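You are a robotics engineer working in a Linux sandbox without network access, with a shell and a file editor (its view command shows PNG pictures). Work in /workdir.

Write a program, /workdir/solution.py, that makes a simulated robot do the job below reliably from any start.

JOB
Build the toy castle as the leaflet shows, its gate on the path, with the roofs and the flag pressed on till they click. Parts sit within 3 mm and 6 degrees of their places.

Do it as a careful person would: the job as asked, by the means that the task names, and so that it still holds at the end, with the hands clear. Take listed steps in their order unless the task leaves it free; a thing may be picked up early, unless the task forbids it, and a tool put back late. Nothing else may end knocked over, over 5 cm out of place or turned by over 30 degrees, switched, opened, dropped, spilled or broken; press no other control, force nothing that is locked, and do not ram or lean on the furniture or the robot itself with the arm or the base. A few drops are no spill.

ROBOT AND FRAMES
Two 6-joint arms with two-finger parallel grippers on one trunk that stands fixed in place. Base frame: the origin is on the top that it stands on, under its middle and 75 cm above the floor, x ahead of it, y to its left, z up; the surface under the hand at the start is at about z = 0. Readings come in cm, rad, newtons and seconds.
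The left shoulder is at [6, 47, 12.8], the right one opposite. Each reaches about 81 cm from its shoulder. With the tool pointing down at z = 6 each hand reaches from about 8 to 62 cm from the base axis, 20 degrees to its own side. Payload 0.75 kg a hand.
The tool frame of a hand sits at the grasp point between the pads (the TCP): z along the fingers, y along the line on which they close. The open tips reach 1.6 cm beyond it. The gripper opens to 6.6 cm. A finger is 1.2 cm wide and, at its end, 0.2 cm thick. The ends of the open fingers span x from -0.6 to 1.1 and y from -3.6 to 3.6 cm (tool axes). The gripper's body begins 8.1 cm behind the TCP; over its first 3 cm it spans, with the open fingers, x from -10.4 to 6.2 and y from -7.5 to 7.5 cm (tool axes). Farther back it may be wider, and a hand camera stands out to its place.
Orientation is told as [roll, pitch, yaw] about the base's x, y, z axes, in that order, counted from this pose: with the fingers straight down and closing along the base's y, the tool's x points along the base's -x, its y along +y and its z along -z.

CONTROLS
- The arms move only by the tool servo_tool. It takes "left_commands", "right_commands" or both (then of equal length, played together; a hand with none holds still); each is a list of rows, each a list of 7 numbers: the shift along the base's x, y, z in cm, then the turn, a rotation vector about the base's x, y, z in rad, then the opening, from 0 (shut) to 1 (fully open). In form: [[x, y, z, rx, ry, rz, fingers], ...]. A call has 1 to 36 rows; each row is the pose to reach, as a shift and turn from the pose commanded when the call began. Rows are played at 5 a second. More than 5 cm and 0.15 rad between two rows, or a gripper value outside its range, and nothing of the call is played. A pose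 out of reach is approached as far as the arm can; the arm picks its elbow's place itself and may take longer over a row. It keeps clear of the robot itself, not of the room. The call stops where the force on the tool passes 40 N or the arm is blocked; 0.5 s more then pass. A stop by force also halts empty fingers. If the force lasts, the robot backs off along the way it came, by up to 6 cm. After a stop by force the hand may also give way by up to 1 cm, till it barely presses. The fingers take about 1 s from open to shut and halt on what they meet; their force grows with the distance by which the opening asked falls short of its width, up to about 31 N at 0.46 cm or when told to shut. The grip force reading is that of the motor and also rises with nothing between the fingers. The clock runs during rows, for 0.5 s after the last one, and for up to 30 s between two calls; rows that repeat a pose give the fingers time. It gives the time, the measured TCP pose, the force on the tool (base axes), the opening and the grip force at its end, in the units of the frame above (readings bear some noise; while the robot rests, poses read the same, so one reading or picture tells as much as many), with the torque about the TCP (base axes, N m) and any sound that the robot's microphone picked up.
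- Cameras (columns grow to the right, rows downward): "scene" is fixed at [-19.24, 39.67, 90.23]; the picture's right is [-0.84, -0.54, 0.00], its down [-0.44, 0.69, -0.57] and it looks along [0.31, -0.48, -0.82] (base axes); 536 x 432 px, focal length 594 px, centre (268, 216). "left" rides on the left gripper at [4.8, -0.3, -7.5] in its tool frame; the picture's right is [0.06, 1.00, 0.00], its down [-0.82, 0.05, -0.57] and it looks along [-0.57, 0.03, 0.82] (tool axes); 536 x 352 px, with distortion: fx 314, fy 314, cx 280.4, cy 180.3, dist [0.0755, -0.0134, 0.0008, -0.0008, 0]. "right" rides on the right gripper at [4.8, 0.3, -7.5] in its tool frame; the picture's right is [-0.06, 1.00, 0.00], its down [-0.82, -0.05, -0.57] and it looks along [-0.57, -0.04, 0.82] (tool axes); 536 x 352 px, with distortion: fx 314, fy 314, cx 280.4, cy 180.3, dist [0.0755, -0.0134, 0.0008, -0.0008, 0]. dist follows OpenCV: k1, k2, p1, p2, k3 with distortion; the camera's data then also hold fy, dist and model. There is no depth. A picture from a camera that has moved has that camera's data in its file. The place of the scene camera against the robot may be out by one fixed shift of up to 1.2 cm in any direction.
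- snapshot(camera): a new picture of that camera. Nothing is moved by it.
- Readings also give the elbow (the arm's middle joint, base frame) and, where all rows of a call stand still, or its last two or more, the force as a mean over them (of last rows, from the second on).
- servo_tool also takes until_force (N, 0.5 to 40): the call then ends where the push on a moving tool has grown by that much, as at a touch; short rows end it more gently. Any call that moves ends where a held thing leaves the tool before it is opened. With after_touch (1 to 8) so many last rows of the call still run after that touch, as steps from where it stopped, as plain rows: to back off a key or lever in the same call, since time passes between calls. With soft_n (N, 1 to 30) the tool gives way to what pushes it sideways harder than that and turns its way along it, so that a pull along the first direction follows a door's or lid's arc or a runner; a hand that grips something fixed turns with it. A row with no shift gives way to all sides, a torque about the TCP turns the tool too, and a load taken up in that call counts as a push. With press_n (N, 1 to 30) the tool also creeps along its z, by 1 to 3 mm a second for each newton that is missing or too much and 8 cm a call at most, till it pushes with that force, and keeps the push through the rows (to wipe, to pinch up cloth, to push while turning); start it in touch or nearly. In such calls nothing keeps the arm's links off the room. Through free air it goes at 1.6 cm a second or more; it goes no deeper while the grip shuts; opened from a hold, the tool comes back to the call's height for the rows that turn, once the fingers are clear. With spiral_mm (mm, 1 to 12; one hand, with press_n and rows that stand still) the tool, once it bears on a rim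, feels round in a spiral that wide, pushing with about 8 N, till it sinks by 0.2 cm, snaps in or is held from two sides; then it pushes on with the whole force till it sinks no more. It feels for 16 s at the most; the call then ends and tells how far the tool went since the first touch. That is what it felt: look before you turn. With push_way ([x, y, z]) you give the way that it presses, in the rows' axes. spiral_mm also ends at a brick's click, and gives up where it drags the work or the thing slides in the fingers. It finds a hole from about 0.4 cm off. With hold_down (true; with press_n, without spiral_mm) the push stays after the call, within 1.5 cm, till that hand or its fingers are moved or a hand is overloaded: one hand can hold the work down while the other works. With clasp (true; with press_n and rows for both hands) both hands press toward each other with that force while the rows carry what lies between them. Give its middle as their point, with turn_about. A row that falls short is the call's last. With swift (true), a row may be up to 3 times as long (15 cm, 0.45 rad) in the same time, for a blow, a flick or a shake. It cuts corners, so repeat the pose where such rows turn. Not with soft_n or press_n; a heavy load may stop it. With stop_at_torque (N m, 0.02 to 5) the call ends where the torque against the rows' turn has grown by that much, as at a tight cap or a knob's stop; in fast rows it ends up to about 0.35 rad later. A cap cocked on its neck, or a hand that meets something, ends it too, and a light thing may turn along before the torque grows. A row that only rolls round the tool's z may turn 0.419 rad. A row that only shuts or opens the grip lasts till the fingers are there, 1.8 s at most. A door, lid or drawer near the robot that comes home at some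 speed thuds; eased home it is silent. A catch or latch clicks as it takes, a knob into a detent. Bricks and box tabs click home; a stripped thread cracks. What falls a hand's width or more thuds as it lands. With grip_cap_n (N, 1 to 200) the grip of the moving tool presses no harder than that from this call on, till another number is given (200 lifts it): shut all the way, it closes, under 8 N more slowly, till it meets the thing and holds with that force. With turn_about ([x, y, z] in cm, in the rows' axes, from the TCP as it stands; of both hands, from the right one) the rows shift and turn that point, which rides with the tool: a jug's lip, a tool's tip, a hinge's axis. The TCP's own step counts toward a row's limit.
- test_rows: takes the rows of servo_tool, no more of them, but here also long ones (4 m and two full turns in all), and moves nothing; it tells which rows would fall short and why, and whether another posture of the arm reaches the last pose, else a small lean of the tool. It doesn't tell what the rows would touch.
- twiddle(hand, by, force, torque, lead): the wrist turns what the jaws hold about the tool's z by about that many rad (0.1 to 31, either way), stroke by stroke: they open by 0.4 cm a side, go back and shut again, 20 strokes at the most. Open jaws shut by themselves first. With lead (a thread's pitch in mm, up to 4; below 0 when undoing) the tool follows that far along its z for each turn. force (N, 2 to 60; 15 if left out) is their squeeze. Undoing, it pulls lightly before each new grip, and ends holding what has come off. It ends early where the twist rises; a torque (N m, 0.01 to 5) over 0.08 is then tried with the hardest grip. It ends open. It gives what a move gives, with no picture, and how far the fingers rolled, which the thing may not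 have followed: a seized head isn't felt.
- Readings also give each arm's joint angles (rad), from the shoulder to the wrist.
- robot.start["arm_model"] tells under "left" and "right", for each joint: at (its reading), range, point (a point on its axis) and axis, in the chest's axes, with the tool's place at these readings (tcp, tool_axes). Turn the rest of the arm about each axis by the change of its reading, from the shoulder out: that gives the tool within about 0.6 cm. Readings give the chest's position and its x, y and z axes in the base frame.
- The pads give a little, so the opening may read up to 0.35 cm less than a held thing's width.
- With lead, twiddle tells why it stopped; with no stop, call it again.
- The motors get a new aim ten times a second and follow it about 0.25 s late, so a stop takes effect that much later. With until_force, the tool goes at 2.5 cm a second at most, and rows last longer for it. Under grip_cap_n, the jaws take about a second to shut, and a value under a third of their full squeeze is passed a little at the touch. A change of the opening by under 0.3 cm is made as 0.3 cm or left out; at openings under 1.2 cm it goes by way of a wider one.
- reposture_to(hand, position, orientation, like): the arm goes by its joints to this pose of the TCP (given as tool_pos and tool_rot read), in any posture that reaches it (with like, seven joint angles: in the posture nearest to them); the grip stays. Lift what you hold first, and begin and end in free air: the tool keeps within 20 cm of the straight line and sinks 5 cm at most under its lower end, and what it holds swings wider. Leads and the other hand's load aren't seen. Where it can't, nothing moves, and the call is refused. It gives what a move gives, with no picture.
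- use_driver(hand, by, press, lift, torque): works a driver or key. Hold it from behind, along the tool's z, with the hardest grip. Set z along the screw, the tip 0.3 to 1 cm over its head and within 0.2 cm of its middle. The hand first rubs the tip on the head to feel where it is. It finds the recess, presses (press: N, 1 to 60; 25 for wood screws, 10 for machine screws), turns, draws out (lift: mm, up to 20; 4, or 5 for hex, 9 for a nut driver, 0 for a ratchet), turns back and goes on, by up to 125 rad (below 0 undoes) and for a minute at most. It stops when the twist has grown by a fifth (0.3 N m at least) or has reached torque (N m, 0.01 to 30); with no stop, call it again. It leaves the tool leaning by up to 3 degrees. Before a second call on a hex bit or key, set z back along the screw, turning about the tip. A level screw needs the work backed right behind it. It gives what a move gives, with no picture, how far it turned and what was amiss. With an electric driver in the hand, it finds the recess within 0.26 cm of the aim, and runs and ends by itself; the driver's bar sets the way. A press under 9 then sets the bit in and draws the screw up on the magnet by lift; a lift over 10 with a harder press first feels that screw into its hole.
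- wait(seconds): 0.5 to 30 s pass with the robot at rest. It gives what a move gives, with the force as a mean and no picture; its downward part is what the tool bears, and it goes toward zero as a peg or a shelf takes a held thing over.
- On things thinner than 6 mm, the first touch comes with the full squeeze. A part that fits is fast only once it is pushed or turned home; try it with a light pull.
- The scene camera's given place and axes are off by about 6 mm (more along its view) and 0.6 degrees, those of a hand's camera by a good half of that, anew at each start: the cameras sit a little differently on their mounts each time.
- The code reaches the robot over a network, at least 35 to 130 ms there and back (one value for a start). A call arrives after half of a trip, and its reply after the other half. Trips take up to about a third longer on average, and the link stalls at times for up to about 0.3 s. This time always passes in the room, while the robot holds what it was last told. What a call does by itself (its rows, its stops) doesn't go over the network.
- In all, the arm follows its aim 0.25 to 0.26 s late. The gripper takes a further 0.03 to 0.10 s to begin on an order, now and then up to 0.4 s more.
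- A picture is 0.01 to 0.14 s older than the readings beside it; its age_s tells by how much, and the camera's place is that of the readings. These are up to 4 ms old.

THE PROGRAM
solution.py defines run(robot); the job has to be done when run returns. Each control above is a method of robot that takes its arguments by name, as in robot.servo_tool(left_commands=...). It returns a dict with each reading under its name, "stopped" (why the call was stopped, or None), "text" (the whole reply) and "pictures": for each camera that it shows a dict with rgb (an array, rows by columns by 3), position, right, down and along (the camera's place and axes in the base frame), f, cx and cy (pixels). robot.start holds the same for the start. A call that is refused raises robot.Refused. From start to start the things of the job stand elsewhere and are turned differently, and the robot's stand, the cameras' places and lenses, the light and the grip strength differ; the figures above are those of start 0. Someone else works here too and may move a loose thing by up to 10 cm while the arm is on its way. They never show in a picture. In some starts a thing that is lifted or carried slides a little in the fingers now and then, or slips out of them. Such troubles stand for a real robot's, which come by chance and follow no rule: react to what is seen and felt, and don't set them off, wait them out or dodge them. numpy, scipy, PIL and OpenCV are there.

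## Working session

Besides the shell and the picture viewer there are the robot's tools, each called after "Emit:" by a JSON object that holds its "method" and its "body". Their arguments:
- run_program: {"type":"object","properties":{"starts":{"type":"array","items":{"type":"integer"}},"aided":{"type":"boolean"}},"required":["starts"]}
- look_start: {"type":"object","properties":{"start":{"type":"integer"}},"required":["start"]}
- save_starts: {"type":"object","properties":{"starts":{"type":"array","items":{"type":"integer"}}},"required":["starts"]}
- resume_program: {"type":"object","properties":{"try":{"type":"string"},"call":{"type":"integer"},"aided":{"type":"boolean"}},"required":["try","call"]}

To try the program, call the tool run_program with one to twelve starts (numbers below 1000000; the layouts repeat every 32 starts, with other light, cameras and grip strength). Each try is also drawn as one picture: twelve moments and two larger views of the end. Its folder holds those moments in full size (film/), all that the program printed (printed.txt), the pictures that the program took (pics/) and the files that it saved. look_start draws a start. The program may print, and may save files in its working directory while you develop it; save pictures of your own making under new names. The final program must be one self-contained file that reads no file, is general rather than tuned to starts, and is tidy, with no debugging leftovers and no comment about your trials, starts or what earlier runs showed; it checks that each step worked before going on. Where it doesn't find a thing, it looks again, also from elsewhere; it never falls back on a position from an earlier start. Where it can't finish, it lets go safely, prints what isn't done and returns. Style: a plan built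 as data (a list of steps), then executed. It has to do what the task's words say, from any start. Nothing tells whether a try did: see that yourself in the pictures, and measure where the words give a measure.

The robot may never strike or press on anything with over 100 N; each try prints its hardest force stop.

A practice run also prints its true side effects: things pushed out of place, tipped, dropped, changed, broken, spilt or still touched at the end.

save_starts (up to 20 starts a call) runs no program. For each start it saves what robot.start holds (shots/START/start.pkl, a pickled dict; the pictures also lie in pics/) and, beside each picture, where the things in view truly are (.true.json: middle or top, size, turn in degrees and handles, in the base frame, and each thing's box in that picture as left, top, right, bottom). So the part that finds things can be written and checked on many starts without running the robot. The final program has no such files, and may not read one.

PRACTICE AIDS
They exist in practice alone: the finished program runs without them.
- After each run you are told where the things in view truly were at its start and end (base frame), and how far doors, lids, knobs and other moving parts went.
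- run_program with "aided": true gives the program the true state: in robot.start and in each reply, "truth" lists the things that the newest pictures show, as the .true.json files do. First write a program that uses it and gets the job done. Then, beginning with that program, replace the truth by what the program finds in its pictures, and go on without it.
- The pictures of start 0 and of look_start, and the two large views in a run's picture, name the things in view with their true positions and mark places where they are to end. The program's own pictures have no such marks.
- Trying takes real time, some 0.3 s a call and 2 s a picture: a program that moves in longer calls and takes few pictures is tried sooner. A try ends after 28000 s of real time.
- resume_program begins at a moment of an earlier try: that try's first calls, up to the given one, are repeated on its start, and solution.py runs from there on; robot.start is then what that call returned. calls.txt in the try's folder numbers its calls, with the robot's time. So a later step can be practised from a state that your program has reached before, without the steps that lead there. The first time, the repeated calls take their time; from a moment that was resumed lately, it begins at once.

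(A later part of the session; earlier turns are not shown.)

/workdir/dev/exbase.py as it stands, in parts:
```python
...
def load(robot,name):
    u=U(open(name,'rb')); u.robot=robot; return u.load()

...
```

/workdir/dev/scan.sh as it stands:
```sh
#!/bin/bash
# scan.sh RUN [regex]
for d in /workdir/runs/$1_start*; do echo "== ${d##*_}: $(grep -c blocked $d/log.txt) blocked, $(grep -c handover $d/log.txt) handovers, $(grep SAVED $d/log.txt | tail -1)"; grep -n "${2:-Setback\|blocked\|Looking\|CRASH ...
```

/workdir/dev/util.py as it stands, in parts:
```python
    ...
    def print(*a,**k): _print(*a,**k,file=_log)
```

Emit:
{"method": "run_program", "body": {"starts": [248,249,250,251,252,253,254,255,256,257,258,259]}}

```text
start 248: the program ran to its end; ended at 1149 s after 851 calls; force stops 0; side effects: none; picture: runs/043_start248/film.png
truly, at the start (base frame, cm): castle base middle [20.4, 3.5, 0.7], turned -154.0 degrees; short tower middle [42.2, 34.8, 3.9], turned 118.0 degrees; short tower middle [30.9, 37.8, 3.9], turned -64.0 degrees; tall tower middle [22.7, 38.0, 5.2], turned -63.0 degrees; castle wall middle [20.3, -24.4, 3.6], turned -92.0 degrees; castle wall middle [25.3, -24.6, 3.6], turned -92.0 degrees; gate wall middle [9.0, -17.6, 2.9], turned 56.0 degrees; portcullis middle [28.8, -35.1, 4.6], turned -92.0 degrees; tower roof middle [-2.4, 14.4, 2.5], turned 45.0 degrees; tower roof middle [16.6, 26.6, 2.5], turned -33.0 degrees; toy flag middle [41.3, -18.9, 0.4], turned 178.0 degrees; slotted board middle [25.2, -28.5, 1.2], turned -92.0 degrees; leaflet middle [53.4, 7.9, 13.3], turned -96.0 degrees
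truly, at the end (base frame, cm): castle base middle [20.8, 3.3, 0.7], turned -154.0 degrees; short tower middle [24.2, 11.2, 4.4], turned -124.0 degrees; short tower middle [12.5, 5.5, 4.4], turned -4.0 degrees; tall tower middle [23.2, -1.7, 5.7], turned 116.0 degrees; castle wall middle [23.7, 4.7, 4.0], turned -94.0 degrees; castle wall middle [17.9, 1.9, 4.0], turned -34.0 degrees; gate wall middle [18.4, 8.4, 4.2], turned 26.0 degrees; portcullis middle [18.5, 8.3, 5.0], turned 26.0 degrees; tower roof middle [12.5, 5.5, 10.2], turned 55.0 degrees; tower roof middle [24.2, 11.2, 10.2], turned 175.0 degrees; tower roof middle [23.2, -1.7, 12.8], turned -124.0 degrees; toy flag middle [22.7, -0.7, 17.2], turned 117.0 degrees; slotted board middle [25.2, -28.5, 1.2], turned -92.0 degrees

start 249: the program ran to its end; ended at 1086 s after 807 calls; force stops 0; side effects: none; picture: runs/043_start249/film.png
truly, at the start (base frame, cm): castle base middle [21.8, -5.1, 0.7], turned 116.0 degrees; short tower middle [40.7, 35.6, 3.9], turned 75.0 degrees; short tower middle [28.3, 38.1, 3.9], turned -139.0 degrees; tall tower middle [38.1, 12.1, 5.2], turned 171.0 degrees; castle wall middle [25.6, -31.5, 3.6], turned -85.0 degrees; castle wall middle [30.6, -31.1, 3.6], turned -85.0 degrees; gate wall middle [40.8, -13.8, 2.9], turned -9.0 degrees; portcullis middle [35.3, -41.1, 4.6], turned -85.0 degrees; tower roof middle [26.1, 17.3, 2.5], turned -36.0 degrees; tower roof middle [42.2, 24.2, 2.5], turned -49.0 degrees; tower roof middle [14.2, 22.7, 2.5], turned -25.0 degrees; toy flag middle [14.4, -23.9, 0.4], turned -117.0 degrees; leaflet middle [57.6, -4.8, 13.3], turned -91.0 degrees; slotted board middle [30.9, -34.9, 1.2], turned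 -85.0 degrees
truly, at the end (base frame, cm): castle base middle [21.9, -5.4, 0.7], turned 115.0 degrees; short tower middle [29.8, -8.8, 4.4], turned 146.0 degrees; short tower middle [24.2, 2.9, 4.4], turned -94.0 degrees; tall tower middle [16.8, -7.8, 5.7], turned 25.0 degrees; castle wall middle [23.2, -8.3, 4.0], turned -4.0 degrees; castle wall middle [20.5, -2.5, 4.0], turned -125.0 degrees; gate wall middle [27.0, -2.9, 4.2], turned -65.0 degrees; portcullis middle [27.0, -2.9, 5.0], turned 115.0 degrees; tower roof middle [29.8, -8.8, 10.2], turned 26.0 degrees; tower roof middle [24.2, 2.9, 10.2], turned 146.0 degrees; tower roof middle [16.8, -7.8, 12.8], turned 25.0 degrees; toy flag middle [17.9, -7.3, 17.2], turned 25.0 degrees; slotted board middle [31.2, -35.0, 1.2], turned -91.0 degrees

start 250: the program ran to its end; ended at 1125 s after 853 calls; force stops 0; side effects: none; picture: runs/043_start250/film.png
truly, at the start (base frame, cm): castle base middle [26.6, -0.5, 0.7], turned 0.0 degrees; short tower middle [15.3, 32.1, 3.9], turned 86.0 degrees; short tower middle [49.4, 24.4, 3.9], turned 102.0 degrees; tall tower middle [11.4, 10.2, 5.2], turned 20.0 degrees; castle wall middle [19.7, -33.1, 3.6], turned -87.0 degrees; castle wall middle [24.7, -32.8, 3.6], turned -87.0 degrees; gate wall middle [7.2, -11.2, 2.9], turned -164.0 degrees; portcullis middle [29.1, -43.0, 4.6], turned -87.0 degrees; tower roof middle [37.5, 25.2, 2.5], turned 85.0 degrees; tower roof middle [22.8, 16.8, 2.5], turned 155.0 degrees; tower roof middle [22.9, 26.9, 2.5], turned 84.0 degrees; toy flag middle [27.9, -38.4, 1.3], turned -150.0 degrees; leaflet middle [49.8, -16.7, 13.3], turned -86.0 degrees; slotted board middle [24.9, -36.7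, 1.2], turned -87.0 degrees
truly, at the end (base frame, cm): castle base middle [26.5, -0.5, 0.7], turned 0.0 degrees; short tower middle [33.0, -6.1, 4.4], turned 150.0 degrees; short tower middle [20.0, -6.1, 4.4], turned 30.0 degrees; tall tower middle [26.5, 5.2, 5.7], turned -90.0 degrees; castle wall middle [23.3, -0.5, 4.0], turned -120.0 degrees; castle wall middle [29.8, -0.4, 4.0], turned 120.0 degrees; gate wall middle [26.4, -6.1, 4.2], turned -180.0 degrees; portcullis middle [26.4, -6.1, 5.0], turned 0.0 degrees; tower roof middle [33.0, -6.1, 10.2], turned -29.0 degrees; tower roof middle [20.0, -6.1, 10.2], turned 151.0 degrees; tower roof middle [26.5, 5.2, 12.8], turned -30.0 degrees; toy flag middle [26.5, 4.0, 17.2], turned -90.0 degrees; slotted board middle [24.3, -36.8, 1.2], turned -88.0 degrees; leaflet middle [49.8, -16.7, 13.3], turned -86.0 degrees

start 251: the program ran to its end; ended at 1114 s after 832 calls; force stops 0; side effects: none; picture: runs/043_start251/film.png
truly, at the start (base frame, cm): castle base middle [25.5, -4.8, 0.7], turned 164.0 degrees; short tower middle [41.1, 13.5, 3.9], turned -172.0 degrees; short tower middle [42.0, 31.2, 3.9], turned 112.0 degrees; tall tower middle [18.4, 40.4, 5.2], turned -37.0 degrees; castle wall middle [22.2, -30.7, 3.6], turned -91.0 degrees; castle wall middle [27.2, -30.8, 3.6], turned -91.0 degrees; gate wall middle [41.7, -36.0, 2.9], turned 155.0 degrees; portcullis middle [30.9, -41.3, 4.6], turned -91.0 degrees; tower roof middle [23.8, 15.0, 2.5], turned -140.0 degrees; tower roof middle [30.3, 31.2, 2.5], turned -153.0 degrees; tower roof middle [11.4, 20.1, 2.5], turned -139.0 degrees; toy flag middle [22.0, -20.5, 0.4], turned 93.0 degrees; slotted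 board middle [27.2, -34.7, 1.2], turned -91.0 degrees; leaflet middle [57.8, 3.8, 13.3], turned -93.0 degrees
truly, at the end (base frame, cm): castle base middle [25.2, -5.4, 0.7], turned 162.0 degrees; short tower middle [20.7, 1.9, 4.4], turned -48.0 degrees; short tower middle [33.1, -2.1, 4.4], turned -168.0 degrees; tall tower middle [23.5, -10.8, 5.7], turned 72.0 degrees; castle wall middle [28.3, -6.4, 4.0], turned 42.0 degrees; castle wall middle [22.1, -4.5, 4.0], turned -78.0 degrees; gate wall middle [26.9, -0.1, 4.2], turned 162.0 degrees; portcullis middle [26.9, 0.0, 5.0], turned 162.0 degrees; tower roof middle [33.1, -2.1, 10.2], turned 12.0 degrees; tower roof middle [20.7, 1.9, 10.2], turned -168.0 degrees; tower roof middle [23.5, -10.8, 12.8], turned -107.0 degrees; toy flag middle [23.8, -9.7, 17.2], turned 72.0 degrees; slotted board middle [26.7, -34.8, 1.2], turned -92.0 degrees

start 252: the program ran to its end; ended at 1344 s after 993 calls; force stops 0; side effects: none; picture: runs/043_start252/film.png
truly, at the start (base frame, cm): castle base middle [21.8, 4.4, 0.7], turned 0.0 degrees; short tower middle [22.4, 33.0, 3.9], turned 86.0 degrees; short tower middle [-0.2, 26.5, 3.9], turned 61.0 degrees; tall tower middle [28.9, 25.2, 5.2], turned 82.0 degrees; castle wall middle [11.6, -21.5, 3.6], turned -95.0 degrees; castle wall middle [16.5, -21.9, 3.6], turned -95.0 degrees; gate wall middle [30.7, -18.4, 2.9], turned 98.0 degrees; portcullis middle [19.4, -32.7, 4.6], turned -95.0 degrees; tower roof middle [17.1, 23.5, 2.5], turned -57.0 degrees; tower roof middle [41.4, 35.5, 2.5], turned -12.0 degrees; tower roof middle [21.0, 53.6, 2.5], turned 23.0 degrees; toy flag middle [24.9, -29.9, 0.8], turned 41.0 degrees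; leaflet middle [47.9, -3.8, 13.3], turned -90.0 degrees; slotted board middle [16.2, -25.8, 1.2], turned -95.0 degrees
truly, at the end (base frame, cm): castle base middle [22.0, 4.3, 0.7], turned 0.0 degrees; short tower middle [15.5, -1.3, 4.4], turned 30.0 degrees; short tower middle [28.5, -1.4, 4.4], turned 150.0 degrees; tall tower middle [22.1, 9.9, 5.7], turned -89.0 degrees; castle wall middle [18.9, 4.3, 4.0], turned -121.0 degrees; castle wall middle [25.3, 4.2, 4.0], turned -61.0 degrees; gate wall middle [22.0, -1.3, 4.2], turned 180.0 degrees; portcullis middle [22.1, -1.3, 5.0], turned 0.0 degrees; tower roof middle [15.5, -1.3, 10.2], turned -90.0 degrees; tower roof middle [28.5, -1.4, 10.2], turned 150.0 degrees; tower roof middle [22.1, 9.9, 12.8], turned -89.0 degrees; toy flag middle [22.1, 8.8, 17.2], turned -90.0 degrees; slotted board middle [15.9, -26.1, 1.2], turned -94.0 degrees

start 253: the program ran to its end; ended at 1369 s after 1012 calls; force stops 0; side effects: none; picture: runs/043_start253/film.png
truly, at the start (base frame, cm): castle base middle [19.6, -5.1, 0.7], turned 80.0 degrees; short tower middle [15.3, 22.1, 3.9], turned 71.0 degrees; short tower middle [47.5, 33.0, 3.9], turned 136.0 degrees; tall tower middle [42.3, 19.2, 5.2], turned -123.0 degrees; castle wall middle [19.4, -29.0, 3.6], turned -76.0 degrees; castle wall middle [24.2, -27.7, 3.6], turned -76.0 degrees; gate wall middle [40.3, -51.3, 2.9], turned -12.0 degrees; portcullis middle [30.5, -36.8, 4.6], turned -76.0 degrees; tower roof middle [24.1, 22.2, 2.5], turned -174.0 degrees; tower roof middle [11.5, 31.1, 2.5], turned 2.0 degrees; tower roof middle [31.1, 11.9, 2.5], turned -172.0 degrees; toy flag middle [43.4, -15.8, 0.4], turned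 81.0 degrees; slotted board middle [25.2, -31.5, 1.2], turned -76.0 degrees; leaflet middle [59.1, -6.5, 13.3], turned -90.0 degrees
truly, at the end (base frame, cm): castle base middle [19.7, -5.7, 0.7], turned 80.0 degrees; short tower middle [26.4, -0.3, 4.4], turned -130.0 degrees; short tower middle [24.1, -13.0, 4.4], turned 110.0 degrees; tall tower middle [14.1, -4.7, 5.7], turned -10.0 degrees; castle wall middle [19.1, -8.9, 4.0], turned 140.0 degrees; castle wall middle [20.2, -2.5, 4.0], turned -160.0 degrees; gate wall middle [25.2, -6.7, 4.2], turned -100.0 degrees; portcullis middle [25.2, -6.8, 5.0], turned -100.0 degrees; tower roof middle [24.1, -13.0, 10.2], turned -69.0 degrees; tower roof middle [26.4, -0.3, 10.2], turned -130.0 degrees; tower roof middle [14.1, -4.7, 12.8], turned 170.0 degrees; toy flag middle [15.3, -4.9, 17.2], turned -10.0 degrees; slotted board middle [25.0, -31.6, 1.2], turned -76.0 degrees

start 254: the program ran to its end; ended at 1176 s after 883 calls; force stops 0; side effects: none; picture: runs/043_start254/film.png
truly, at the start (base frame, cm): castle base middle [21.1, -6.4, 0.7], turned 82.0 degrees; short tower middle [41.4, 13.5, 3.9], turned 82.0 degrees; short tower middle [46.0, 32.0, 3.9], turned -90.0 degrees; tall tower middle [33.4, 24.5, 5.2], turned 107.0 degrees; castle wall middle [24.4, -30.0, 3.6], turned -88.0 degrees; castle wall middle [29.4, -29.7, 3.6], turned -88.0 degrees; gate wall middle [37.5, -14.1, 2.9], turned -91.0 degrees; portcullis middle [33.7, -40.0, 4.6], turned -88.0 degrees; tower roof middle [19.3, 10.0, 2.5], turned -174.0 degrees; tower roof middle [4.9, 14.9, 2.5], turned 93.0 degrees; tower roof middle [25.0, 39.1, 2.5], turned -94.0 degrees; toy flag middle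 [10.7, -32.1, 0.4], turned 71.0 degrees; leaflet middle [59.8, -10.5, 13.3], turned -98.0 degrees; slotted board middle [29.6, -33.6, 1.2], turned -88.0 degrees
truly, at the end (base frame, cm): castle base middle [20.9, -6.8, 0.7], turned 82.0 degrees; short tower middle [25.6, -14.0, 4.4], turned 113.0 degrees; short tower middle [27.4, -1.1, 4.4], turned -129.0 degrees; tall tower middle [15.3, -6.0, 5.7], turned -8.0 degrees; castle wall middle [20.4, -9.9, 4.0], turned -39.0 degrees; castle wall middle [21.2, -3.5, 4.0], turned -158.0 degrees; gate wall middle [26.4, -7.5, 4.2], turned -98.0 degrees; portcullis middle [26.4, -7.5, 5.0], turned -98.0 degrees; tower roof middle [25.6, -14.0, 10.2], turned -6.0 degrees; tower roof middle [27.4, -1.1, 10.2], turned 111.0 degrees; tower roof middle [15.3, -6.0, 12.8], turned -68.0 degrees; toy flag middle [16.5, -6.1, 17.2], turned -8.0 degrees; slotted board middle [29.2, -33.7, 1.2], turned -88.0 degrees

start 255: the program ran to its end; ended at 1247 s after 894 calls; force stops 0; side effects: none; picture: runs/043_start255/film.png
truly, at the start (base frame, cm): castle base middle [20.3, -0.8, 0.7], turned -119.0 degrees; short tower middle [12.6, 21.0, 3.9], turned 71.0 degrees; short tower middle [36.4, 40.8, 3.9], turned 71.0 degrees; tall tower middle [38.2, 22.8, 5.2], turned 161.0 degrees; castle wall middle [19.1, -26.2, 3.6], turned -87.0 degrees; castle wall middle [24.0, -25.9, 3.6], turned -87.0 degrees; gate wall middle [39.7, -36.3, 2.9], turned 173.0 degrees; portcullis middle [28.5, -36.0, 4.6], turned -87.0 degrees; tower roof middle [25.1, 19.0, 2.5], turned -89.0 degrees; tower roof middle [24.6, 27.5, 2.5], turned 38.0 degrees; tower roof middle [20.3, 37.4, 2.5], turned 115.0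 degrees; toy flag middle [11.4, -30.8, 0.4], turned 161.0 degrees; leaflet middle [54.2, -5.1, 13.3], turned -82.0 degrees; slotted board middle [24.3, -29.8, 1.2], turned -87.0 degrees
truly, at the end (base frame, cm): castle base middle [20.5, -1.3, 0.7], turned -119.0 degrees; short tower middle [18.7, 7.1, 4.4], turned -89.0 degrees; short tower middle [12.4, -4.3, 4.4], turned 31.0 degrees; tall tower middle [25.4, -4.1, 5.7], turned 151.0 degrees; castle wall middle [22.1, 1.5, 4.0], turned 121.0 degrees; castle wall middle [18.9, -4.1, 4.0], turned -179.0 degrees; gate wall middle [15.6, 1.4, 4.2], turned 61.0 degrees; portcullis middle [15.6, 1.3, 5.0], turned -119.0 degrees; tower roof middle [18.7, 7.1, 10.2], turned 151.0 degrees; tower roof middle [12.4, -4.3, 10.2], turned 31.0 degrees; tower roof middle [25.4, -4.1, 12.8], turned -149.0 degrees; toy flag middle [24.4, -3.6, 17.2], turned 155.0 degrees; slotted board middle [24.1, -29.8, 1.2], turned -87.0 degrees

start 256: the program ran to its end; ended at 1129 s after 839 calls; force stops 0; side effects: none; picture: runs/043_start256/film.png
truly, at the start (base frame, cm): castle base middle [26.9, -5.2, 0.7], turned 169.0 degrees; short tower middle [33.3, 12.7, 3.9], turned -153.0 degrees; short tower middle [38.5, 38.5, 3.9], turned 137.0 degrees; tall tower middle [9.3, 2.7, 5.2], turned -165.0 degrees; castle wall middle [28.7, -27.1, 3.6], turned -86.0 degrees; castle wall middle [33.7, -26.8, 3.6], turned -86.0 degrees; gate wall middle [9.9, -22.4, 2.9], turned 79.0 degrees; portcullis middle [38.3, -36.8, 4.6], turned -86.0 degrees; tower roof middle [46.0, 26.9, 2.5], turned 130.0 degrees; tower roof middle [19.9, 16.3, 2.5], turned 117.0 degrees; tower roof middle [27.4, 27.6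, 2.5], turned -93.0 degrees; toy flag middle [26.6, -39.3, 0.9], turned -105.0 degrees; slotted board middle [34.0, -30.7, 1.2], turned -86.0 degrees; leaflet middle [54.9, -13.1, 13.3], turned -86.0 degrees
truly, at the end (base frame, cm): castle base middle [27.0, -5.7, 0.7], turned 169.0 degrees; short tower middle [34.5, -1.4, 4.4], turned -161.0 degrees; short tower middle [21.7, 1.0, 4.4], turned -41.0 degrees; tall tower middle [25.9, -11.3, 5.7], turned 79.0 degrees; castle wall middle [30.1, -6.4, 4.0], turned -131.0 degrees; castle wall middle [23.8, -5.1, 4.0], turned -71.0 degrees; gate wall middle [28.2, -0.2, 4.2], turned 169.0 degrees; portcullis middle [28.2, -0.2, 5.0], turned -11.0 degrees; tower roof middle [21.7, 1.0, 10.2], turned -41.0 degrees; tower roof middle [34.5, -1.4, 10.2], turned 140.0 degrees; tower roof middle [25.9, -11.3, 12.8], turned -101.0 degrees; toy flag middle [26.1, -10.1, 17.2], turned 79.0 degrees; slotted board middle [33.4, -31.0, 1.2], turned -84.0 degrees

start 257: the program ran to its end; ended at 1288 s after 898 calls; force stops 0; side effects: none; picture: runs/043_start257/film.png
truly, at the start (base frame, cm): castle base middle [26.4, -2.9, 0.7], turned -87.0 degrees; short tower middle [42.5, 12.3, 3.9], turned 165.0 degrees; short tower middle [31.9, 29.5, 3.9], turned -112.0 degrees; tall tower middle [29.1, 21.7, 5.2], turned -69.0 degrees; castle wall middle [25.3, -29.5, 3.6], turned -90.0 degrees; castle wall middle [30.3, -29.5, 3.6], turned -90.0 degrees; gate wall middle [8.2, -30.6, 2.9], turned -39.0 degrees; portcullis middle [34.2, -39.9, 4.6], turned -90.0 degrees; tower roof middle [11.2, 7.6, 2.5], turned -91.0 degrees; tower roof middle [23.5, 30.4, 2.5], turned -102.0 degrees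; tower roof middle [46.5, 37.6, 2.5], turned -72.0 degrees; toy flag middle [42.3, -41.2, 0.4], turned -99.0 degrees; leaflet middle [59.6, -12.2, 13.3], turned -89.0 degrees; slotted board middle [30.3, -33.4, 1.2], turned -90.0 degrees
truly, at the end (base frame, cm): castle base middle [26.5, -2.8, 0.7], turned -87.0 degrees; short tower middle [20.5, 3.4, 4.4], turned -56.0 degrees; short tower middle [21.2, -9.6, 4.4], turned 63.0 degrees; tall tower middle [32.1, -2.5, 5.7], turned -177.0 degrees; castle wall middle [26.3, 0.5, 4.0], turned 154.0 degrees; castle wall middle [26.7, -6.0, 4.0], turned 34.0 degrees; gate wall middle [20.9, -3.1, 4.2], turned -87.0 degrees; portcullis middle [21.0, -3.1, 5.0], turned 93.0 degrees; tower roof middle [20.5, 3.4, 10.2], turned 4.0 degrees; tower roof middle [21.2, -9.6, 10.2], turned 124.0 degrees; tower roof middle [32.1, -2.5, 12.8], turned 123.0 degrees; toy flag middle [30.9, -2.5, 17.2], turned -176.0 degrees; slotted board middle [30.1, -33.5, 1.2], turned -90.0 degrees

start 258: the program ran to its end; ended at 1149 s after 890 calls; force stops 0; side effects: none; picture: runs/043_start258/film.png
truly, at the start (base frame, cm): castle base middle [30.1, -7.9, 0.7], turned -105.0 degrees; short tower middle [47.5, 17.3, 3.9], turned -1.0 degrees; short tower middle [39.6, 26.7, 3.9], turned -3.0 degrees; tall tower middle [54.8, 28.6, 5.2], turned -173.0 degrees; castle wall middle [28.4, -33.2, 3.6], turned -74.0 degrees; castle wall middle [33.2, -31.8, 3.6], turned -74.0 degrees; gate wall middle [15.1, -18.8, 2.9], turned 168.0 degrees; portcullis middle [39.8, -40.7, 4.6], turned -74.0 degrees; tower roof middle [21.2, 9.7, 2.5], turned -164.0 degrees; tower roof middle [29.1, 24.9, 2.5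], turned -106.0 degrees; tower roof middle [28.7, 37.1, 2.5], turned 103.0 degrees; toy flag middle [15.7, -28.4, 0.4], turned -127.0 degrees; leaflet middle [56.4, -13.5, 13.3], turned -88.0 degrees; slotted board middle [34.3, -35.5, 1.2], turned -74.0 degrees
truly, at the end (base frame, cm): castle base middle [29.9, -7.9, 0.7], turned -104.0 degrees; short tower middle [26.0, -0.3, 4.4], turned -74.0 degrees; short tower middle [22.9, -12.9, 4.4], turned 47.0 degrees; tall tower middle [35.4, -9.2, 5.7], turned 167.0 degrees; castle wall middle [30.7, -4.8, 4.0], turned 137.0 degrees; castle wall middle [29.2, -11.0, 4.0], turned 17.0 degrees; gate wall middle [24.4, -6.5, 4.2], turned 77.0 degrees; portcullis middle [24.4, -6.5, 5.0], turned -103.0 degrees; tower roof middle [26.0, -0.3, 10.2], turned 106.0 degrees; tower roof middle [22.9, -12.9, 10.2], turned -73.0 degrees; tower roof middle [35.4, -9.2, 12.8], turned -74.0 degrees; toy flag middle [34.3, -9.0, 17.2], turned 171.0 degrees; slotted board middle [33.7, -35.7, 1.2], turned -74.0 degrees

start 259: the program ran to its end; ended at 1187 s after 949 calls; force stops 0; side effects: none; picture: runs/043_start259/film.png
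truly, at the start (base frame, cm): castle base middle [27.7, -4.8, 0.7], turned -91.0 degrees; short tower middle [28.7, 44.0, 3.9], turned 149.0 degrees; short tower middle [33.6, 26.0, 3.9], turned -109.0 degrees; tall tower middle [24.3, 21.4, 5.2], turned -10.0 degrees; castle wall middle [21.0, -35.8, 3.6], turned -75.0 degrees; castle wall middle [25.9, -34.5, 3.6], turned -75.0 degrees; gate wall middle [17.9, -17.7, 2.9], turned 178.0 degrees; portcullis middle [32.3, -43.5, 4.6], turned -75.0 degrees; tower roof middle [11.1, 3.5, 2.5], turned -171.0 degrees; tower roof middle [16.5, 28.4, 2.5], turned -94.0 degrees; tower roof middle [28.3, 12.9, 2.5], turned -129.0 degrees; toy flag middle [45.5, -48.2, 0.4], turned -146.0 degrees; leaflet middle [58.5, 4.0, 13.3], turned -81.0 degrees; slotted board middle [26.9, -38.2, 1.2], turned -75.0 degrees
truly, at the end (base frame, cm): castle base middle [27.7, -4.7, 0.7], turned -90.0 degrees; short tower middle [22.2, -11.2, 4.4], turned 60.0 degrees; short tower middle [22.1, 1.8, 4.4], turned -59.0 degrees; tall tower middle [33.4, -4.6, 5.7], turned -180.0 degrees; castle wall middle [27.8, -1.4, 4.0], turned 150.0 degrees; castle wall middle [27.8, -7.9, 4.0], turned 30.0 degrees; gate wall middle [22.2, -4.7, 4.2], turned 90.0 degrees; portcullis middle [22.2, -4.7, 5.0], turned -90.0 degrees; tower roof middle [22.2, -11.2, 10.2], turned 180.0 degrees; tower roof middle [22.1, 1.8, 10.2], turned -59.0 degrees; tower roof middle [33.4, -4.6, 12.8], turned -120.0 degrees; toy flag middle [32.2, -4.6, 17.2], turned -179.0 degrees; slotted board middle [26.6, -38.3, 1.2], turned -75.0 degrees
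```

```bash
cd /workdir; dev/scan.sh 043 2>&1 | cut -c1-200 | head -50; for s in 255 258; do echo == $s; awk '/===== flag/{p=1} p' runs/043_start$s/log.txt | grep -vE "trace|SAVED" | cut -c1-150 | head -40; done
```

```text
== start248: 0 blocked, 1 handovers, SAVED 13 t 1123.8 cpu 148 things 14
399:Setback: the dark roof is not where it was
507: put down [ 35.5 6.5 0. 0. -0. 116.89]
517:Setback: the dark roof has to be gripped anew, squarely
== start249: 0 blocked, 1 handovers, SAVED 11 t 1061.2 cpu 123 things 14
== start250: 1 blocked, 1 handovers, SAVED 11 t 1099.1 cpu 128 things 14
331: blocked at 6.49
== start251: 0 blocked, 1 handovers, SAVED 12 t 1088.8 cpu 143 things 14
80:Setback: the short tower is not where it was
== start252: 1 blocked, 2 handovers, SAVED 13 t 1321.0 cpu 136 things 14
282: put down [ 39.5 -37.5 0. 0. -0. -16.54]
293:Setback: the left wall has to be gripped anew
349: blocked at 8.84
461:Setback: the portcullis is not where it was
== start253: 6 blocked, 2 handovers, SAVED 11 t 1342.1 cpu 172 things 14
334: blocked at 6.44
353: blocked at 6.35
376: blocked at 6.66
394: blocked at 7.03
411: blocked at 6.98
427: blocked at 6.4
== start254: 0 blocked, 2 handovers, SAVED 11 t 1146.2 cpu 126 things 14
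== start255: 2 blocked, 2 handovers, SAVED 11 t 1221.6 cpu 145 things 14
16:Looking from elsewhere: no free way for the right arm
204: blocked at 6.74
417: blocked at 4.86
== start256: 0 blocked, 1 handovers, SAVED 12 t 1100.9 cpu 131 things 14
122: put down [ 38.5 -12.5 0. 0. -0. -15.83]
133:Setback: the tall tower has to be gripped anew, squarely
== start257: 2 blocked, 1 handovers, SAVED 11 t 1258.1 cpu 158 things 14
32:===== clearing dark roof left 1.2415994976369822 5.95810705653609
44: put down [ 40.5 3.5 0. 0. -0. -158.09]
276: blocked at 8.85
453: blocked at 0.65
== start258: 1 blocked, 1 handovers, SAVED 11 t 1122.7 cpu 143 things 14
628: blocked at 0.72
== start259: 6 blocked, 0 handovers, SAVED 11 t 1164.2 cpu 138 things 14
394: blocked at 5.94
416: blocked at 5.79
436: blocked at 5.47
452: blocked at 5.85
475: blocked at 5.63
492: blocked at 5.84
== 255
===== flag pick right 7.6 [  0.     1.3    0.85  69.28  69.28 -69.28]
   [99] t1122 spot 0.8 0.83 [-0.01 -0.26 -0.03 -2.6   0.06  1.72]
   [100] t1125 spot 0.81 0.83 [-0.04 -0.03  0.01  0.18  0.07 -0.37]
       -1.0   3.2 z  25.3 b 0.5 P  4.4/ 4.4 [-4.  4. -0.]
       -1.0   3.2 z  21.9 b 0.9 P  4.7/ 4.7 [-3.  5. -0.]
       -0.8   1.6 z  17.9 b 0.6 P  3.4/ 4.7 [-4.  4. -1.]
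       -0.1   2.2 z  14.5 b 0.9 P  4.7/ 4.7 [-3.  4. -1.]
       -0.7   1.0 z  10.7 b 0.9 P  4.1/ 4.7 [-3.  5. -1.]
        0.1   0.6 z   6.9 b 1.0 P  5.2/ 5.2 [-3.  5. -1.]
        0.3   1.1 z   2.9 b 0.8 P  4.6/ 5.2 [-1.  5.  2.]
       -0.3  -1.0 z   1.2 b 0.9 P  4.3/ 5.2 [-4.  6.  0.]
       -0.2  -0.3 z  -0.2 b 0.5 P  2.3/ 5.2 [-3.  6.  1.]
       -0.1  -0.0 z   1.6 b 0.0 P  5.7/ 5.7 [-3.  6. -1.]
       -0.0   0.3 z   0.4 b 0.0 P  3.3/ 5.7 [-3.  6. -1.]
   gripped 1.18 1.3 [-0.03  0.   -0.04 -0.28  0.25  0.02] 33.1
  handover 6.1 [  0.    -1.22   2.83 -96.18 -96.18 -46.91] [  36.23   18.73   15.29  -11.35  -30.48 -173.92]
   [101] t1150 spot 0.86 0.84 [-0.4   0.26 -0.24 -0.24 -0.19 16.1 ]
   [102] t1155 spot 0.88 0.85 [ 0.02 -0.03 -0.02  0.2  -0.57  0.25]
       -3.7  25.5 z  10.7 b 0.0 P  1.3/ 1.3 [-2. -7. -0.]
       -4.9  25.7 z   9.1 b 0.0 P -0.9/ 1.3 [-1. -3.  0.]
       -5.8  20.2 z   9.4 b 1.3 P  1.3/ 1.3 [ -2. -10.   0.]
       -5.8  20.0 z   9.5 b 1.3 P  3.9/ 1.3 [ -2. -12.  -0.]
       -6.0  20.2 z   6.1 b 0.5 P  1.9/ 1.9 [ 4. -5. -3.]
       -5.2  19.8 z   6.9 b 0.6 P  0.9/ 1.9 [ 5. -4. -4.]
       -2.5  15.9 z   4.7 b 1.8 P  2.4/ 2.4 [ 6.  2. -3.]
       -1.5   9.6 z   3.1 b 1.7 P  1.2/ 2.4 [ 8.  0. -0.]
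       -1.6   3.7 z   1.1 b 2.1 P  0.5/ 2.4 [ 6.  2. -4.]
        0.0   0.9 z   0.1 b 1.8 P  1.2/ 2.4 [ 6.  1. -3.]
        0.8  -0.6 z  -0.5 b 2.1 P  1.3/ 2.4 [ 8. -0. -2.]
        1.5  -0.9 z   2.7 b 1.7 P  3.7/ 2.4 [ 7. -8. -3.]
        1.6  -0.9 z   2.6 b 1.8 P  2.4/ 2.4 [ 7. -8. -3.]
        0.7  -0.6 z   1.7 b 1.1 P  1.5/ 2.4 [ 5. -3.  0.]
        0.2  -0.5 z   0.7 b 1.4 P  0.4/ 2.4 [ 5. -3. -0.]
       -1.1  -0.3 z  -0.5 b 1.9 P  2.6/ 2.6 [ 4. -6. -3.]
       -1.2   0.1 z  -0.4 b 2.1 P  1.7/ 2.6 [ 3. -5. -3.]
       -1.3   0.2 z  -0.4 b 2.3 P  2.1/ 2.6 [ 2. -4. -3.]
       -0.9   0.8 z  -0.3 b 2.6 P  2.6/ 2.6 [ 1. -5. -3.]
   gripped 0.35 0.48 [-0.08  0.05 -0.08 -0.04 -0.02  0.32] 32.9
  put 1.6 0.0
   [103] t1199 watch [0.91 0.82 0.84] [ 0.03 -0.15 -0.28 -1.29 -0.17  1.95]
== 258
===== flag pick right 7.1 [  0.     1.3    0.85  69.28  69.28 -69.28]
   [82] t973 spot 0.8 0.83 [-0.09 -0.14  0.05 -1.04  0.71  0.23]
   [83] t976 spot 0.8 0.83 [-0.03  0.02  0.01  0.32 -0.21 -0.07]
       -4.3  -3.0 z  27.3 b 0.0 P -1.8/ 0.0 [-5.  7.  5.]
       -3.2  -1.2 z  26.1 b 0.0 P -3.1/ 0.0 [-10.   9.   5.]
       -1.8   2.0 z  23.9 b 1.3 P  0.2/ 0.2 [-3.  4.  3.]
       -2.8   1.9 z  23.3 b 0.8 P  3.3/ 0.2 [-4.  5.  4.]
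       -3.5  -0.3 z  22.0 b 0.0 P  2.2/ 2.2 [-9.  7.  4.]
       -2.3   0.2 z  19.4 b 0.8 P  3.2/ 3.2 [4. 2. 9.]
       -1.5   0.1 z  17.9 b 3.0 P  4.1/ 4.1 [12. -1.  9.]
       -1.2  -0.4 z  16.2 b 2.3 P  2.4/ 4.1 [ 7. -3. -2.]
       -1.4  -0.5 z  15.7 b 2.7 P  1.1/ 4.1 [ 5. -3. -2.]
       -1.5  -0.2 z  14.8 b 2.7 P  3.6/ 4.1 [ 4. -2. -2.]
       -1.4   0.2 z  14.0 b 2.8 P  3.0/ 4.1 [ 5. -2. -1.]
       -1.7   0.2 z  13.6 b 3.4 P  5.1/ 4.1 [ 6. -2. -1.]
       -1.6   0.8 z  12.1 b 2.8 P  4.2/ 4.2 [ 6. -1. -1.]
       -2.0  -0.3 z  11.1 b 2.7 P  3.6/ 4.2 [ 5.  0. -0.]
       -1.3  -0.6 z  10.5 b 2.9 P  3.6/ 4.2 [ 5. -0. -0.]
       -1.2  -0.1 z   9.3 b 2.7 P  4.1/ 4.2 [6. 0. 0.]
       -1.3  -0.1 z   8.4 b 2.7 P  3.0/ 4.2 [4. 2. 0.]
       -0.1   0.4 z   7.0 b 2.1 P  3.2/ 4.2 [6. 1. 1.]
       -0.2   0.2 z   6.6 b 2.6 P  3.8/ 4.2 [7. 1. 1.]
       -0.4   0.1 z   6.1 b 3.0 P  4.6/ 4.2 [8. 1. 1.]
       -0.4  -0.4 z   5.7 b 3.5 P  5.0/ 4.2 [7. 2. 1.]
       -0.6  -0.5 z   4.5 b 3.3 P  5.4/ 5.4 [7. 2. 2.]
       -0.9  -0.3 z   3.2 b 2.9 P  4.2/ 5.4 [8. 3. 2.]
       -1.1  -0.7 z   2.3 b 2.9 P  3.0/ 5.4 [6. 4. 2.]
       -1.0  -0.5 z   0.8 b 2.3 P  2.4/ 5.4 [4. 6. 3.]
       -0.7   0.0 z  -0.8 b 1.7 P  1.1/ 5.4 [3. 6. 3.]
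        0.3   0.3 z   1.1 b 0.1 P  1.0/ 5.4 [4. 7. 2.]
        0.4   0.3 z   1.0 b 0.6 P  2.6/ 5.4 [5. 7. 2.]
        0.3   0.2 z   0.8 b 1.2 P  2.7/ 5.4 [4. 7. 2.]
        0.5  -0.2 z  -0.0 b 1.3 P  4.6/ 5.4 [6. 6. 2.]
   gripped 1.2 1.3 [ 0.06 -0.01  0.01  0.08 -0.48 -0.07] 30.9
  handover 5.9 [  0.    -1.22   2.83 -96.18 -96.18 -46.91] [  33.74    9.8    16.42   -4.11  -56.45 -169.85]
   [84] t1014 spot 0.87 0.82 [-0.21  0.15 -0.06  1.24 -1.3  14.81]
   [85] t1019 spot 0.87 0.84 [-0.11  0.11 -0.07  0.33  0.42  0.54]
       -4.9  29.1 z   3.4 b 0.0 P  4.3/ 4.3 [ -5. -12. -10.]
       -5.6  29.0 z   0.9 b 0.1 P  4.0/ 4.3 [-2. -4. -2.]
       -7.5  24.2 z  -3.1 b 1.7 P  3.4/ 4.3 [ 2. 11. -2.]
```

```bash
cd /workdir && for s in 255 258; do echo == $s; awk '/===== flag/{p=1} p' runs/043_start$s/log.txt | grep -E "watch|seated|sunk|reply|blocked|built|gripped|Setback|handover" | cut -c1-150 | tail -22; done; awk '/===== flag/{p=1} p' runs/043_start258/log.txt | awk '/blocked/{p=1} p' | head -48 | cut -c1-110
```

```text
== 255
   gripped 1.18 1.3 [-0.03  0.   -0.04 -0.28  0.25  0.02] 33.1
  handover 6.1 [  0.    -1.22   2.83 -96.18 -96.18 -46.91] [  36.23   18.73   15.29  -11.35  -30.48 -173.92]
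   gripped 0.35 0.48 [-0.08  0.05 -0.08 -0.04 -0.02  0.32] 32.9
   [103] t1199 watch [0.91 0.82 0.84] [ 0.03 -0.15 -0.28 -1.29 -0.17  1.95]
   reply left 1217.5 {'heard': 'snap'}
   sunk 0.06 True
   [106] t1242 seated tall tower 0.82 0.05 [-0.04  0.1   0.02  1.1  -0.06 -0.1 ]
   [106] t1242 seated left tower 0.68 0.11 [ 0.09  0.05  0.1  -0.07 -0.95  0.36]
   [106] t1242 seated right tower 0.64 0.13 [-0.03 -0.04  0.13 -0.55  0.48 -0.17]
   [106] t1242 seated left wall 0.87 0.07 [-0.01 -0.06 -0.02  0.17  0.15  0.16]
   [106] t1242 seated right wall 0.86 0.06 [ 0.05  0.    0.04 -0.49 -0.25 -0.51]
   [106] t1242 seated gate 0.92 0.05 [ 0.01  0.08 -0.    0.54 -0.66 -0.4 ]
   [106] t1242 seated portcullis 0.58 0.11 [-0.07  0.12 -0.02  0.28  0.26  0.57]
   [106] t1242 seated left roof 0.77 0.1 [-0.02  0.06  0.01 -0.45 -1.06  0.09]
   [106] t1242 seated right roof 0.76 0.1 [ 0.02  0.03  0.09 -0.2   0.48 -0.78]
   [106] t1242 seated red roof 0.76 0.11 [-0.07 -0.03  0.02  1.03 -0.17 -0.09]
   [106] t1242 seated flag 0.85 0.12 [-0.05 -0.12  0.04  0.95 -0.1   3.65]
The castle is built.
== 258
   gripped 1.2 1.3 [ 0.06 -0.01  0.01  0.08 -0.48 -0.07] 30.9
  handover 5.9 [  0.    -1.22   2.83 -96.18 -96.18 -46.91] [  33.74    9.8    16.42   -4.11  -56.45 -169.85]
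   gripped 0.34 0.48 [-0.23  0.04  0.05 -0.29  0.19  0.06] 31.0
   [86] t1063 watch [0.91 0.76 0.8 ] [-0.09 -0.35 -0.18 -6.71 -0.05  0.98]
   blocked at 0.72
   [89] t1092 watch [0.85 0.79 0.82] [ 0.04 -0.06 -0.1  -0.4  -0.18  0.12]
   [92] t1103 watch [0.93 0.73 0.72] [-0.12  0.14  0.03  0.65  0.44  0.63]
   reply left 1118.9 {'heard': 'snap'}
   sunk 0.05 True
   [95] t1144 seated tall tower 0.83 0.13 [ 0.01 -0.05  0.12 -0.21  0.06  0.36]
   [95] t1144 seated left tower 0.68 0.16 [ 0.02 -0.16  0.14 -1.05 -0.61 -0.43]
   [95] t1144 seated right tower 0.64 0.09 [-0.02  0.03  0.08 -0.16 -0.33 -0.03]
   [95] t1144 seated left wall 0.76 0.06 [ 0.02 -0.06  0.04 -0.68  0.11  0.55]
   [95] t1144 seated right wall 0.78 0.05 [ 0.01  0.02  0.02 -0.5  -0.41 -0.09]
   [95] t1144 seated gate 0.86 0.1 [-0.06 -0.07  0.01  0.47  0.37  0.2 ]
   [95] t1144 seated portcullis 0.6 0.18 [-0.03 -0.1   0.08  0.96  0.19 -1.04]
   [95] t1144 seated left roof 0.77 0.11 [-0.05 -0.04  0.08  0.37  0.03 -0.94]
   [95] t1144 seated right roof 0.77 0.1 [-0.06  0.05  0.04  0.6  -0.52  0.88]
   [95] t1144 seated red roof 0.8 0.11 [-0.   -0.    0.11  0.21  0.21  0.18]
   [95] t1144 seated flag 0.88 0.18 [ 0.06 -0.05  0.16 -0.44 -0.03  4.  ]
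The castle is built.
   blocked at 0.72
   [89] t1092 watch [0.85 0.79 0.82] [ 0.04 -0.06 -0.1  -0.4  -0.18  0.12]
  put 2.1 0.0
   [92] t1103 watch [0.93 0.73 0.72] [-0.12  0.14  0.03  0.65  0.44  0.63]
       -2.1   0.4 z  -0.8 b 0.0 P  2.9/ 2.9 [ 1.  3. -8.]
       -2.1   0.3 z   7.2 b 0.0 P  0.3/ 2.9 [ 1.  4. -8.]
       -0.2   0.5 z   5.4 b 0.0 P  0.2/ 2.9 [ 2.  6. -5.]
        0.9  -0.4 z   4.7 b 0.5 P  1.0/ 2.9 [ 1.  5. -6.]
        1.0  -0.4 z   4.7 b 0.8 P  3.0/ 2.9 [ 1.  3. -7.]
        0.1   0.2 z   2.7 b 0.0 P  1.9/ 2.9 [ 4.  6. -8.]
       -0.1   0.3 z   2.4 b 0.9 P  2.1/ 2.9 [ 3.  6. -8.]
       -0.3   0.2 z   1.9 b 1.8 P  2.2/ 2.9 [ 3.  6. -8.]
       -0.3   0.1 z   1.6 b 3.1 P  3.3/ 2.9 [ 2.  6. -8.]
       -0.3  -0.0 z   1.6 b 5.1 P  2.4/ 2.9 [ 0.  4. -9.]
        0.1  -0.5 z   0.8 b 6.7 P  3.2/ 3.2 [ -2.   3. -10.]
        0.3  -0.7 z  -0.8 b 7.5 P  4.5/ 4.5 [ -4.   1. -10.]
       -0.1  -0.6 z  -2.7 b 5.9 P  4.3/ 4.5 [ -5.   2. -11.]
   reply left 1118.9 {'heard': 'snap'}
        0.4  -0.8 z  15.5 b 0.7 P  6.8/ 6.8 [-9.  4. -6.]
   sunk 0.05 True
SAVED 11 t 1122.7 cpu 143 things 14
   [95] t1144 seated tall tower 0.83 0.13 [ 0.01 -0.05  0.12 -0.21  0.06  0.36]
   [95] t1144 seated left tower 0.68 0.16 [ 0.02 -0.16  0.14 -1.05 -0.61 -0.43]
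   [95] t1144 seated right tower 0.64 0.09 [-0.02  0.03  0.08 -0.16 -0.33 -0.03]
   [95] t1144 seated left wall 0.76 0.06 [ 0.02 -0.06  0.04 -0.68  0.11  0.55]
   [95] t1144 seated right wall 0.78 0.05 [ 0.01  0.02  0.02 -0.5  -0.41 -0.09]
   [95] t1144 seated gate 0.86 0.1 [-0.06 -0.07  0.01  0.47  0.37  0.2 ]
   [95] t1144 seated portcullis 0.6 0.18 [-0.03 -0.1   0.08  0.96  0.19 -1.04]
   [95] t1144 seated left roof 0.77 0.11 [-0.05 -0.04  0.08  0.37  0.03 -0.94]
   [95] t1144 seated right roof 0.77 0.1 [-0.06  0.05  0.04  0.6  -0.52  0.88]
   [95] t1144 seated red roof 0.8 0.11 [-0.   -0.    0.11  0.21  0.21  0.18]
   [95] t1144 seated flag 0.88 0.18 [ 0.06 -0.05  0.16 -0.44 -0.03  4.  ]
The castle is built.
```

```bash
cd /workdir && for f in runs/04[123]_start*/log.txt; do awk -v F=$(basename $(dirname $f)) '/===== flag/{p=1; g=$0; sub(/.*\[/,"[",g)} p&&/handover/{g=$0; sub(/^[^[]*\[/,"[",g); sub(/\].*/,"]",g)} p&&/gripped/{w=$2} p&&/watch/{n++} p&&/seated flag/{s=$NF; if(s=="]")s=$(NF-1)} END{print F, "w",w, "watches",n, "yaw",s, g}' $f; done | sed 's/  */ /g' | sort -k3,3n | cut -c1-120
```

```text
041_start229 w 0.32 watches 1 yaw -0.54] [ 0.95 0. 5. 0. -135. 0. ]
041_start234 w 0.32 watches 1 yaw 4.85] [ 0.6 0. 3.15 166.3 0. -68.88]
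041_start235 w 0.34 watches 1 yaw -0.11] [ 0.53 0. 5.4 -0. -165. -0. ]
042_start238 w 0.34 watches 1 yaw -0.23] [ 0.33 0. 5.48 173.87 0. -46.59]
043_start251 w 0.34 watches 1 yaw -0.46] [ 0.95 0. 5. 0. -135. 0. ]
043_start253 w 0.34 watches 2 yaw 1.9 [ 0.77 0. 5.23 0. -150. 0. ]
043_start254 w 0.34 watches 2 yaw 0.44] [ 0.77 0. 5.23 0. -150. 0. ]
043_start256 w 0.34 watches 1 yaw 0.55] [ 0.95 0. 5. 0. -135. 0. ]
043_start258 w 0.34 watches 3 yaw 4. [ 0. -1.22 2.83 -96.18 -96.18 -46.91]
041_start224 w 0.35 watches 1 yaw 0.17] [ 0.95 0. 2.8 0. -135. 0. ]
041_start225 w 0.35 watches 2 yaw 0.39] [ 0. -1.22 2.83 -96.18 -96.18 -46.91]
041_start230 w 0.35 watches 1 yaw 0.63] [ -0.77 0. 5.23 173.87 0. 46.59]
041_start233 w 0.35 watches 1 yaw 1.42] [ 0. -0.91 3.23 -96.18 96.18 46.91]
042_start236 w 0.35 watches 1 yaw -0.03] [ 0. -1.22 2.83 -96.18 -96.18 -46.91]
042_start237 w 0.35 watches 1 yaw 1.26] [ 0.25 0. 3.55 0. 180. 0. ]
042_start239 w 0.35 watches 1 yaw -0.48] [ -0.53 0. 5.4 178.46 0. 23.49]
042_start244 w 0.35 watches 1 yaw 0.12] [ -0.25 0. 3.55 180. 0. 0. ]
042_start246 w 0.35 watches 1 yaw 0.29] [ -0.19 1.36 2.31 87. -75.04 66.08]
043_start248 w 0.35 watches 1 yaw -1.02] [ 0.04 0. 5.53 178.46 0. -23.49]
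043_start249 w 0.35 watches 1 yaw 0.1 [ 1.02 0. 4.88 0. -128. 0. ]
043_start250 w 0.35 watches 1 yaw 1.01] [ -0.04 0. 5.53 0. 165. 0. ]
043_start252 w 0.35 watches 1 yaw -0.2 [ 0.25 0. 3.55 0. 180. 0. ]
043_start255 w 0.35 watches 1 yaw 3.65] [ 0. -1.22 2.83 -96.18 -96.18 -46.91]
043_start257 w 0.35 watches 2 yaw 0.31] [ 0.77 0. 5.23 0. -150. 0. ]
041_start231 w 0.36 watches 1 yaw 0.44] [ 0.25 0. 3.55 0. 180. 0. ]
041_start232 w 0.36 watches 1 yaw 0.41] [ 0.59 0. 3.44 -0. -165. -0. ]
042_start243 w 0.36 watches 3 yaw 1.96] [ 0.53 0. 3.2 -0. -165. -0. ]
042_start245 w 0.36 watches 1 yaw 0.27] [ 0.95 0. 5. 0. -135. 0. ]
042_start247 w 0.36 watches 1 yaw 0.29] [ -0.59 0. 3.44 178.46 0. 23.49]
041_start226 w 0.37 watches 2 yaw 3.21] [ -0.19 1.36 2.31 86.86 -75.37 66.49]
042_start240 w 0.39 watches 2 yaw -0.81] [ 0.59 0. 3.44 -0. -165. -0. ]
041_start228 w 1.18 watches 2 yaw -0.44] [ 0. 1.32 0.69 80.18 -80.18 61.52]
041_start227 w 1.19 watches 2 yaw 1.92] [ -0.14 1.09 1.34 108.72 -94.11 44.37]
043_start259 w 1.19 watches 1 yaw 0.24] [ 0. 1.25 1.03 90.73 -90.73 52.38]
042_start242 w 1.2 watches 1 yaw 2.63] [ 0. 1.18 1.2 96.18 -96.18 46.91]
042_start241 w 1.21 watches 2 yaw -0.1 [ -0.14 1.09 1.34 108.72 -94.14 44.43]
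```

```bash
cd /workdir && grep -n "def TRACE" -A12 dev/exbase.py | cut -c1-220; grep -n "def PRESS" -A5 dev/exbase.py | cut -c1-220; grep -n "SAVED" runs/043_start255/log.txt | tail -3; grep -n "SAVED" runs/043_start258/log.txt | tail -3; python3 -c "
import json,glob
d=json.load(open(sorted(glob.glob('shots/0/pics/*scene.true.json'))[0])); print(str(d)[:200]); print([t for t in (d if isinstance(d,list) else d['things']) if 'flag' in t['name']])"
```

```text
20:def TRACE(a,T,point,behind):
21-    off=apply(a.hand.pose,point)-apply(T,point); print(f'      {off[0]*10:5.1f} {off[1]*10:5.1f} z{off[2]*10:6.1f} b{behind*10:4.1f} P{a.push():5.1f}/{a.free_push or 0:4.1f}',(rotvec(a.hand.pose[:3,:3]@T[:3,:3].T)*100
22-IMS=[]
23-def SHOW(tag,views,things,room,*more):
24-    print(f'   [{len(IMS)}] t{max(a.reply["time"] for a in room.arms):.0f}',tag,*more)
25-    for v in views:
26-        im=draw(v,things,3,things[:1],400,room.things,40 if tag=='watch' else 15); cv2.putText(im,f'{len(IMS)} {tag} {v.arm.side}',(3,14),0,.5,(0,255,255),1)
27-        cv2.imwrite(f'im{len(IMS):03d}.jpg',im); IMS.append(0)
28-def NOTE(F,point,f):
29-    t=f.thing; print(f'  note {point[:2].round(0)} {f.merit:.2f} lead {f.lead:.0f}',t and t.kind.name,t and six(t.pose),'views',len(F.views))
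30-KN={k.name:k for k in list(NM.values())+[RED_ROOF]}
31-class P(pickle.Pickler):
32-    def persistent_id(self,o):
50:def PRESS(a,T,point):
51-    off=apply(a.hand.pose,point)-apply(T,point); R=a.chain.tool(a.q)[:3,:3]
52-    w=np.r_[R.T@a.reply[a.side+'_wrist_force'],100*R.T@np.array(a.reply[a.side+'_moment'])]
53-    print(f'    p {off[0]*10:5.1f} {off[1]*10:5.1f} z{off[2]*10:5.1f} P{a.push():5.1f} w{a.width}',np.round(a.reply[a.side+'_wrist_force']),(rotvec(a.hand.pose[:3,:3]@T[:3,:3].T)*1000).round(0))
532:SAVED 9 t 1035.8 cpu 127 things 14
574:SAVED 10 t 1109.7 cpu 134 things 14
634:SAVED 11 t 1221.6 cpu 145 things 14
483:SAVED 9 t 872.5 cpu 113 things 14
543:SAVED 10 t 960.6 cpu 120 things 14
648:SAVED 11 t 1122.7 cpu 143 things 14
{'time_s': 0.0, 'things': [{'name': 'castle base', 'centre': [26.9, -5.2, 0.7], 'size': [19.4, 18.7, 1.3], 'yaw': 169.0, 'tilt': 0, 'foot_top_z': [0.0, 1.3], 'box': [122, 176, 230, 270]}, {'name': 'sh
[{'name': 'toy flag', 'centre': [26.6, -39.3, 0.9], 'size': [3.6, 1.3, 5.4], 'yaw': -105.0, 'tilt': 104, 'foot_top_z': [-0.8, 2.6], 'box': [272, 90, 297, 111]}]
```

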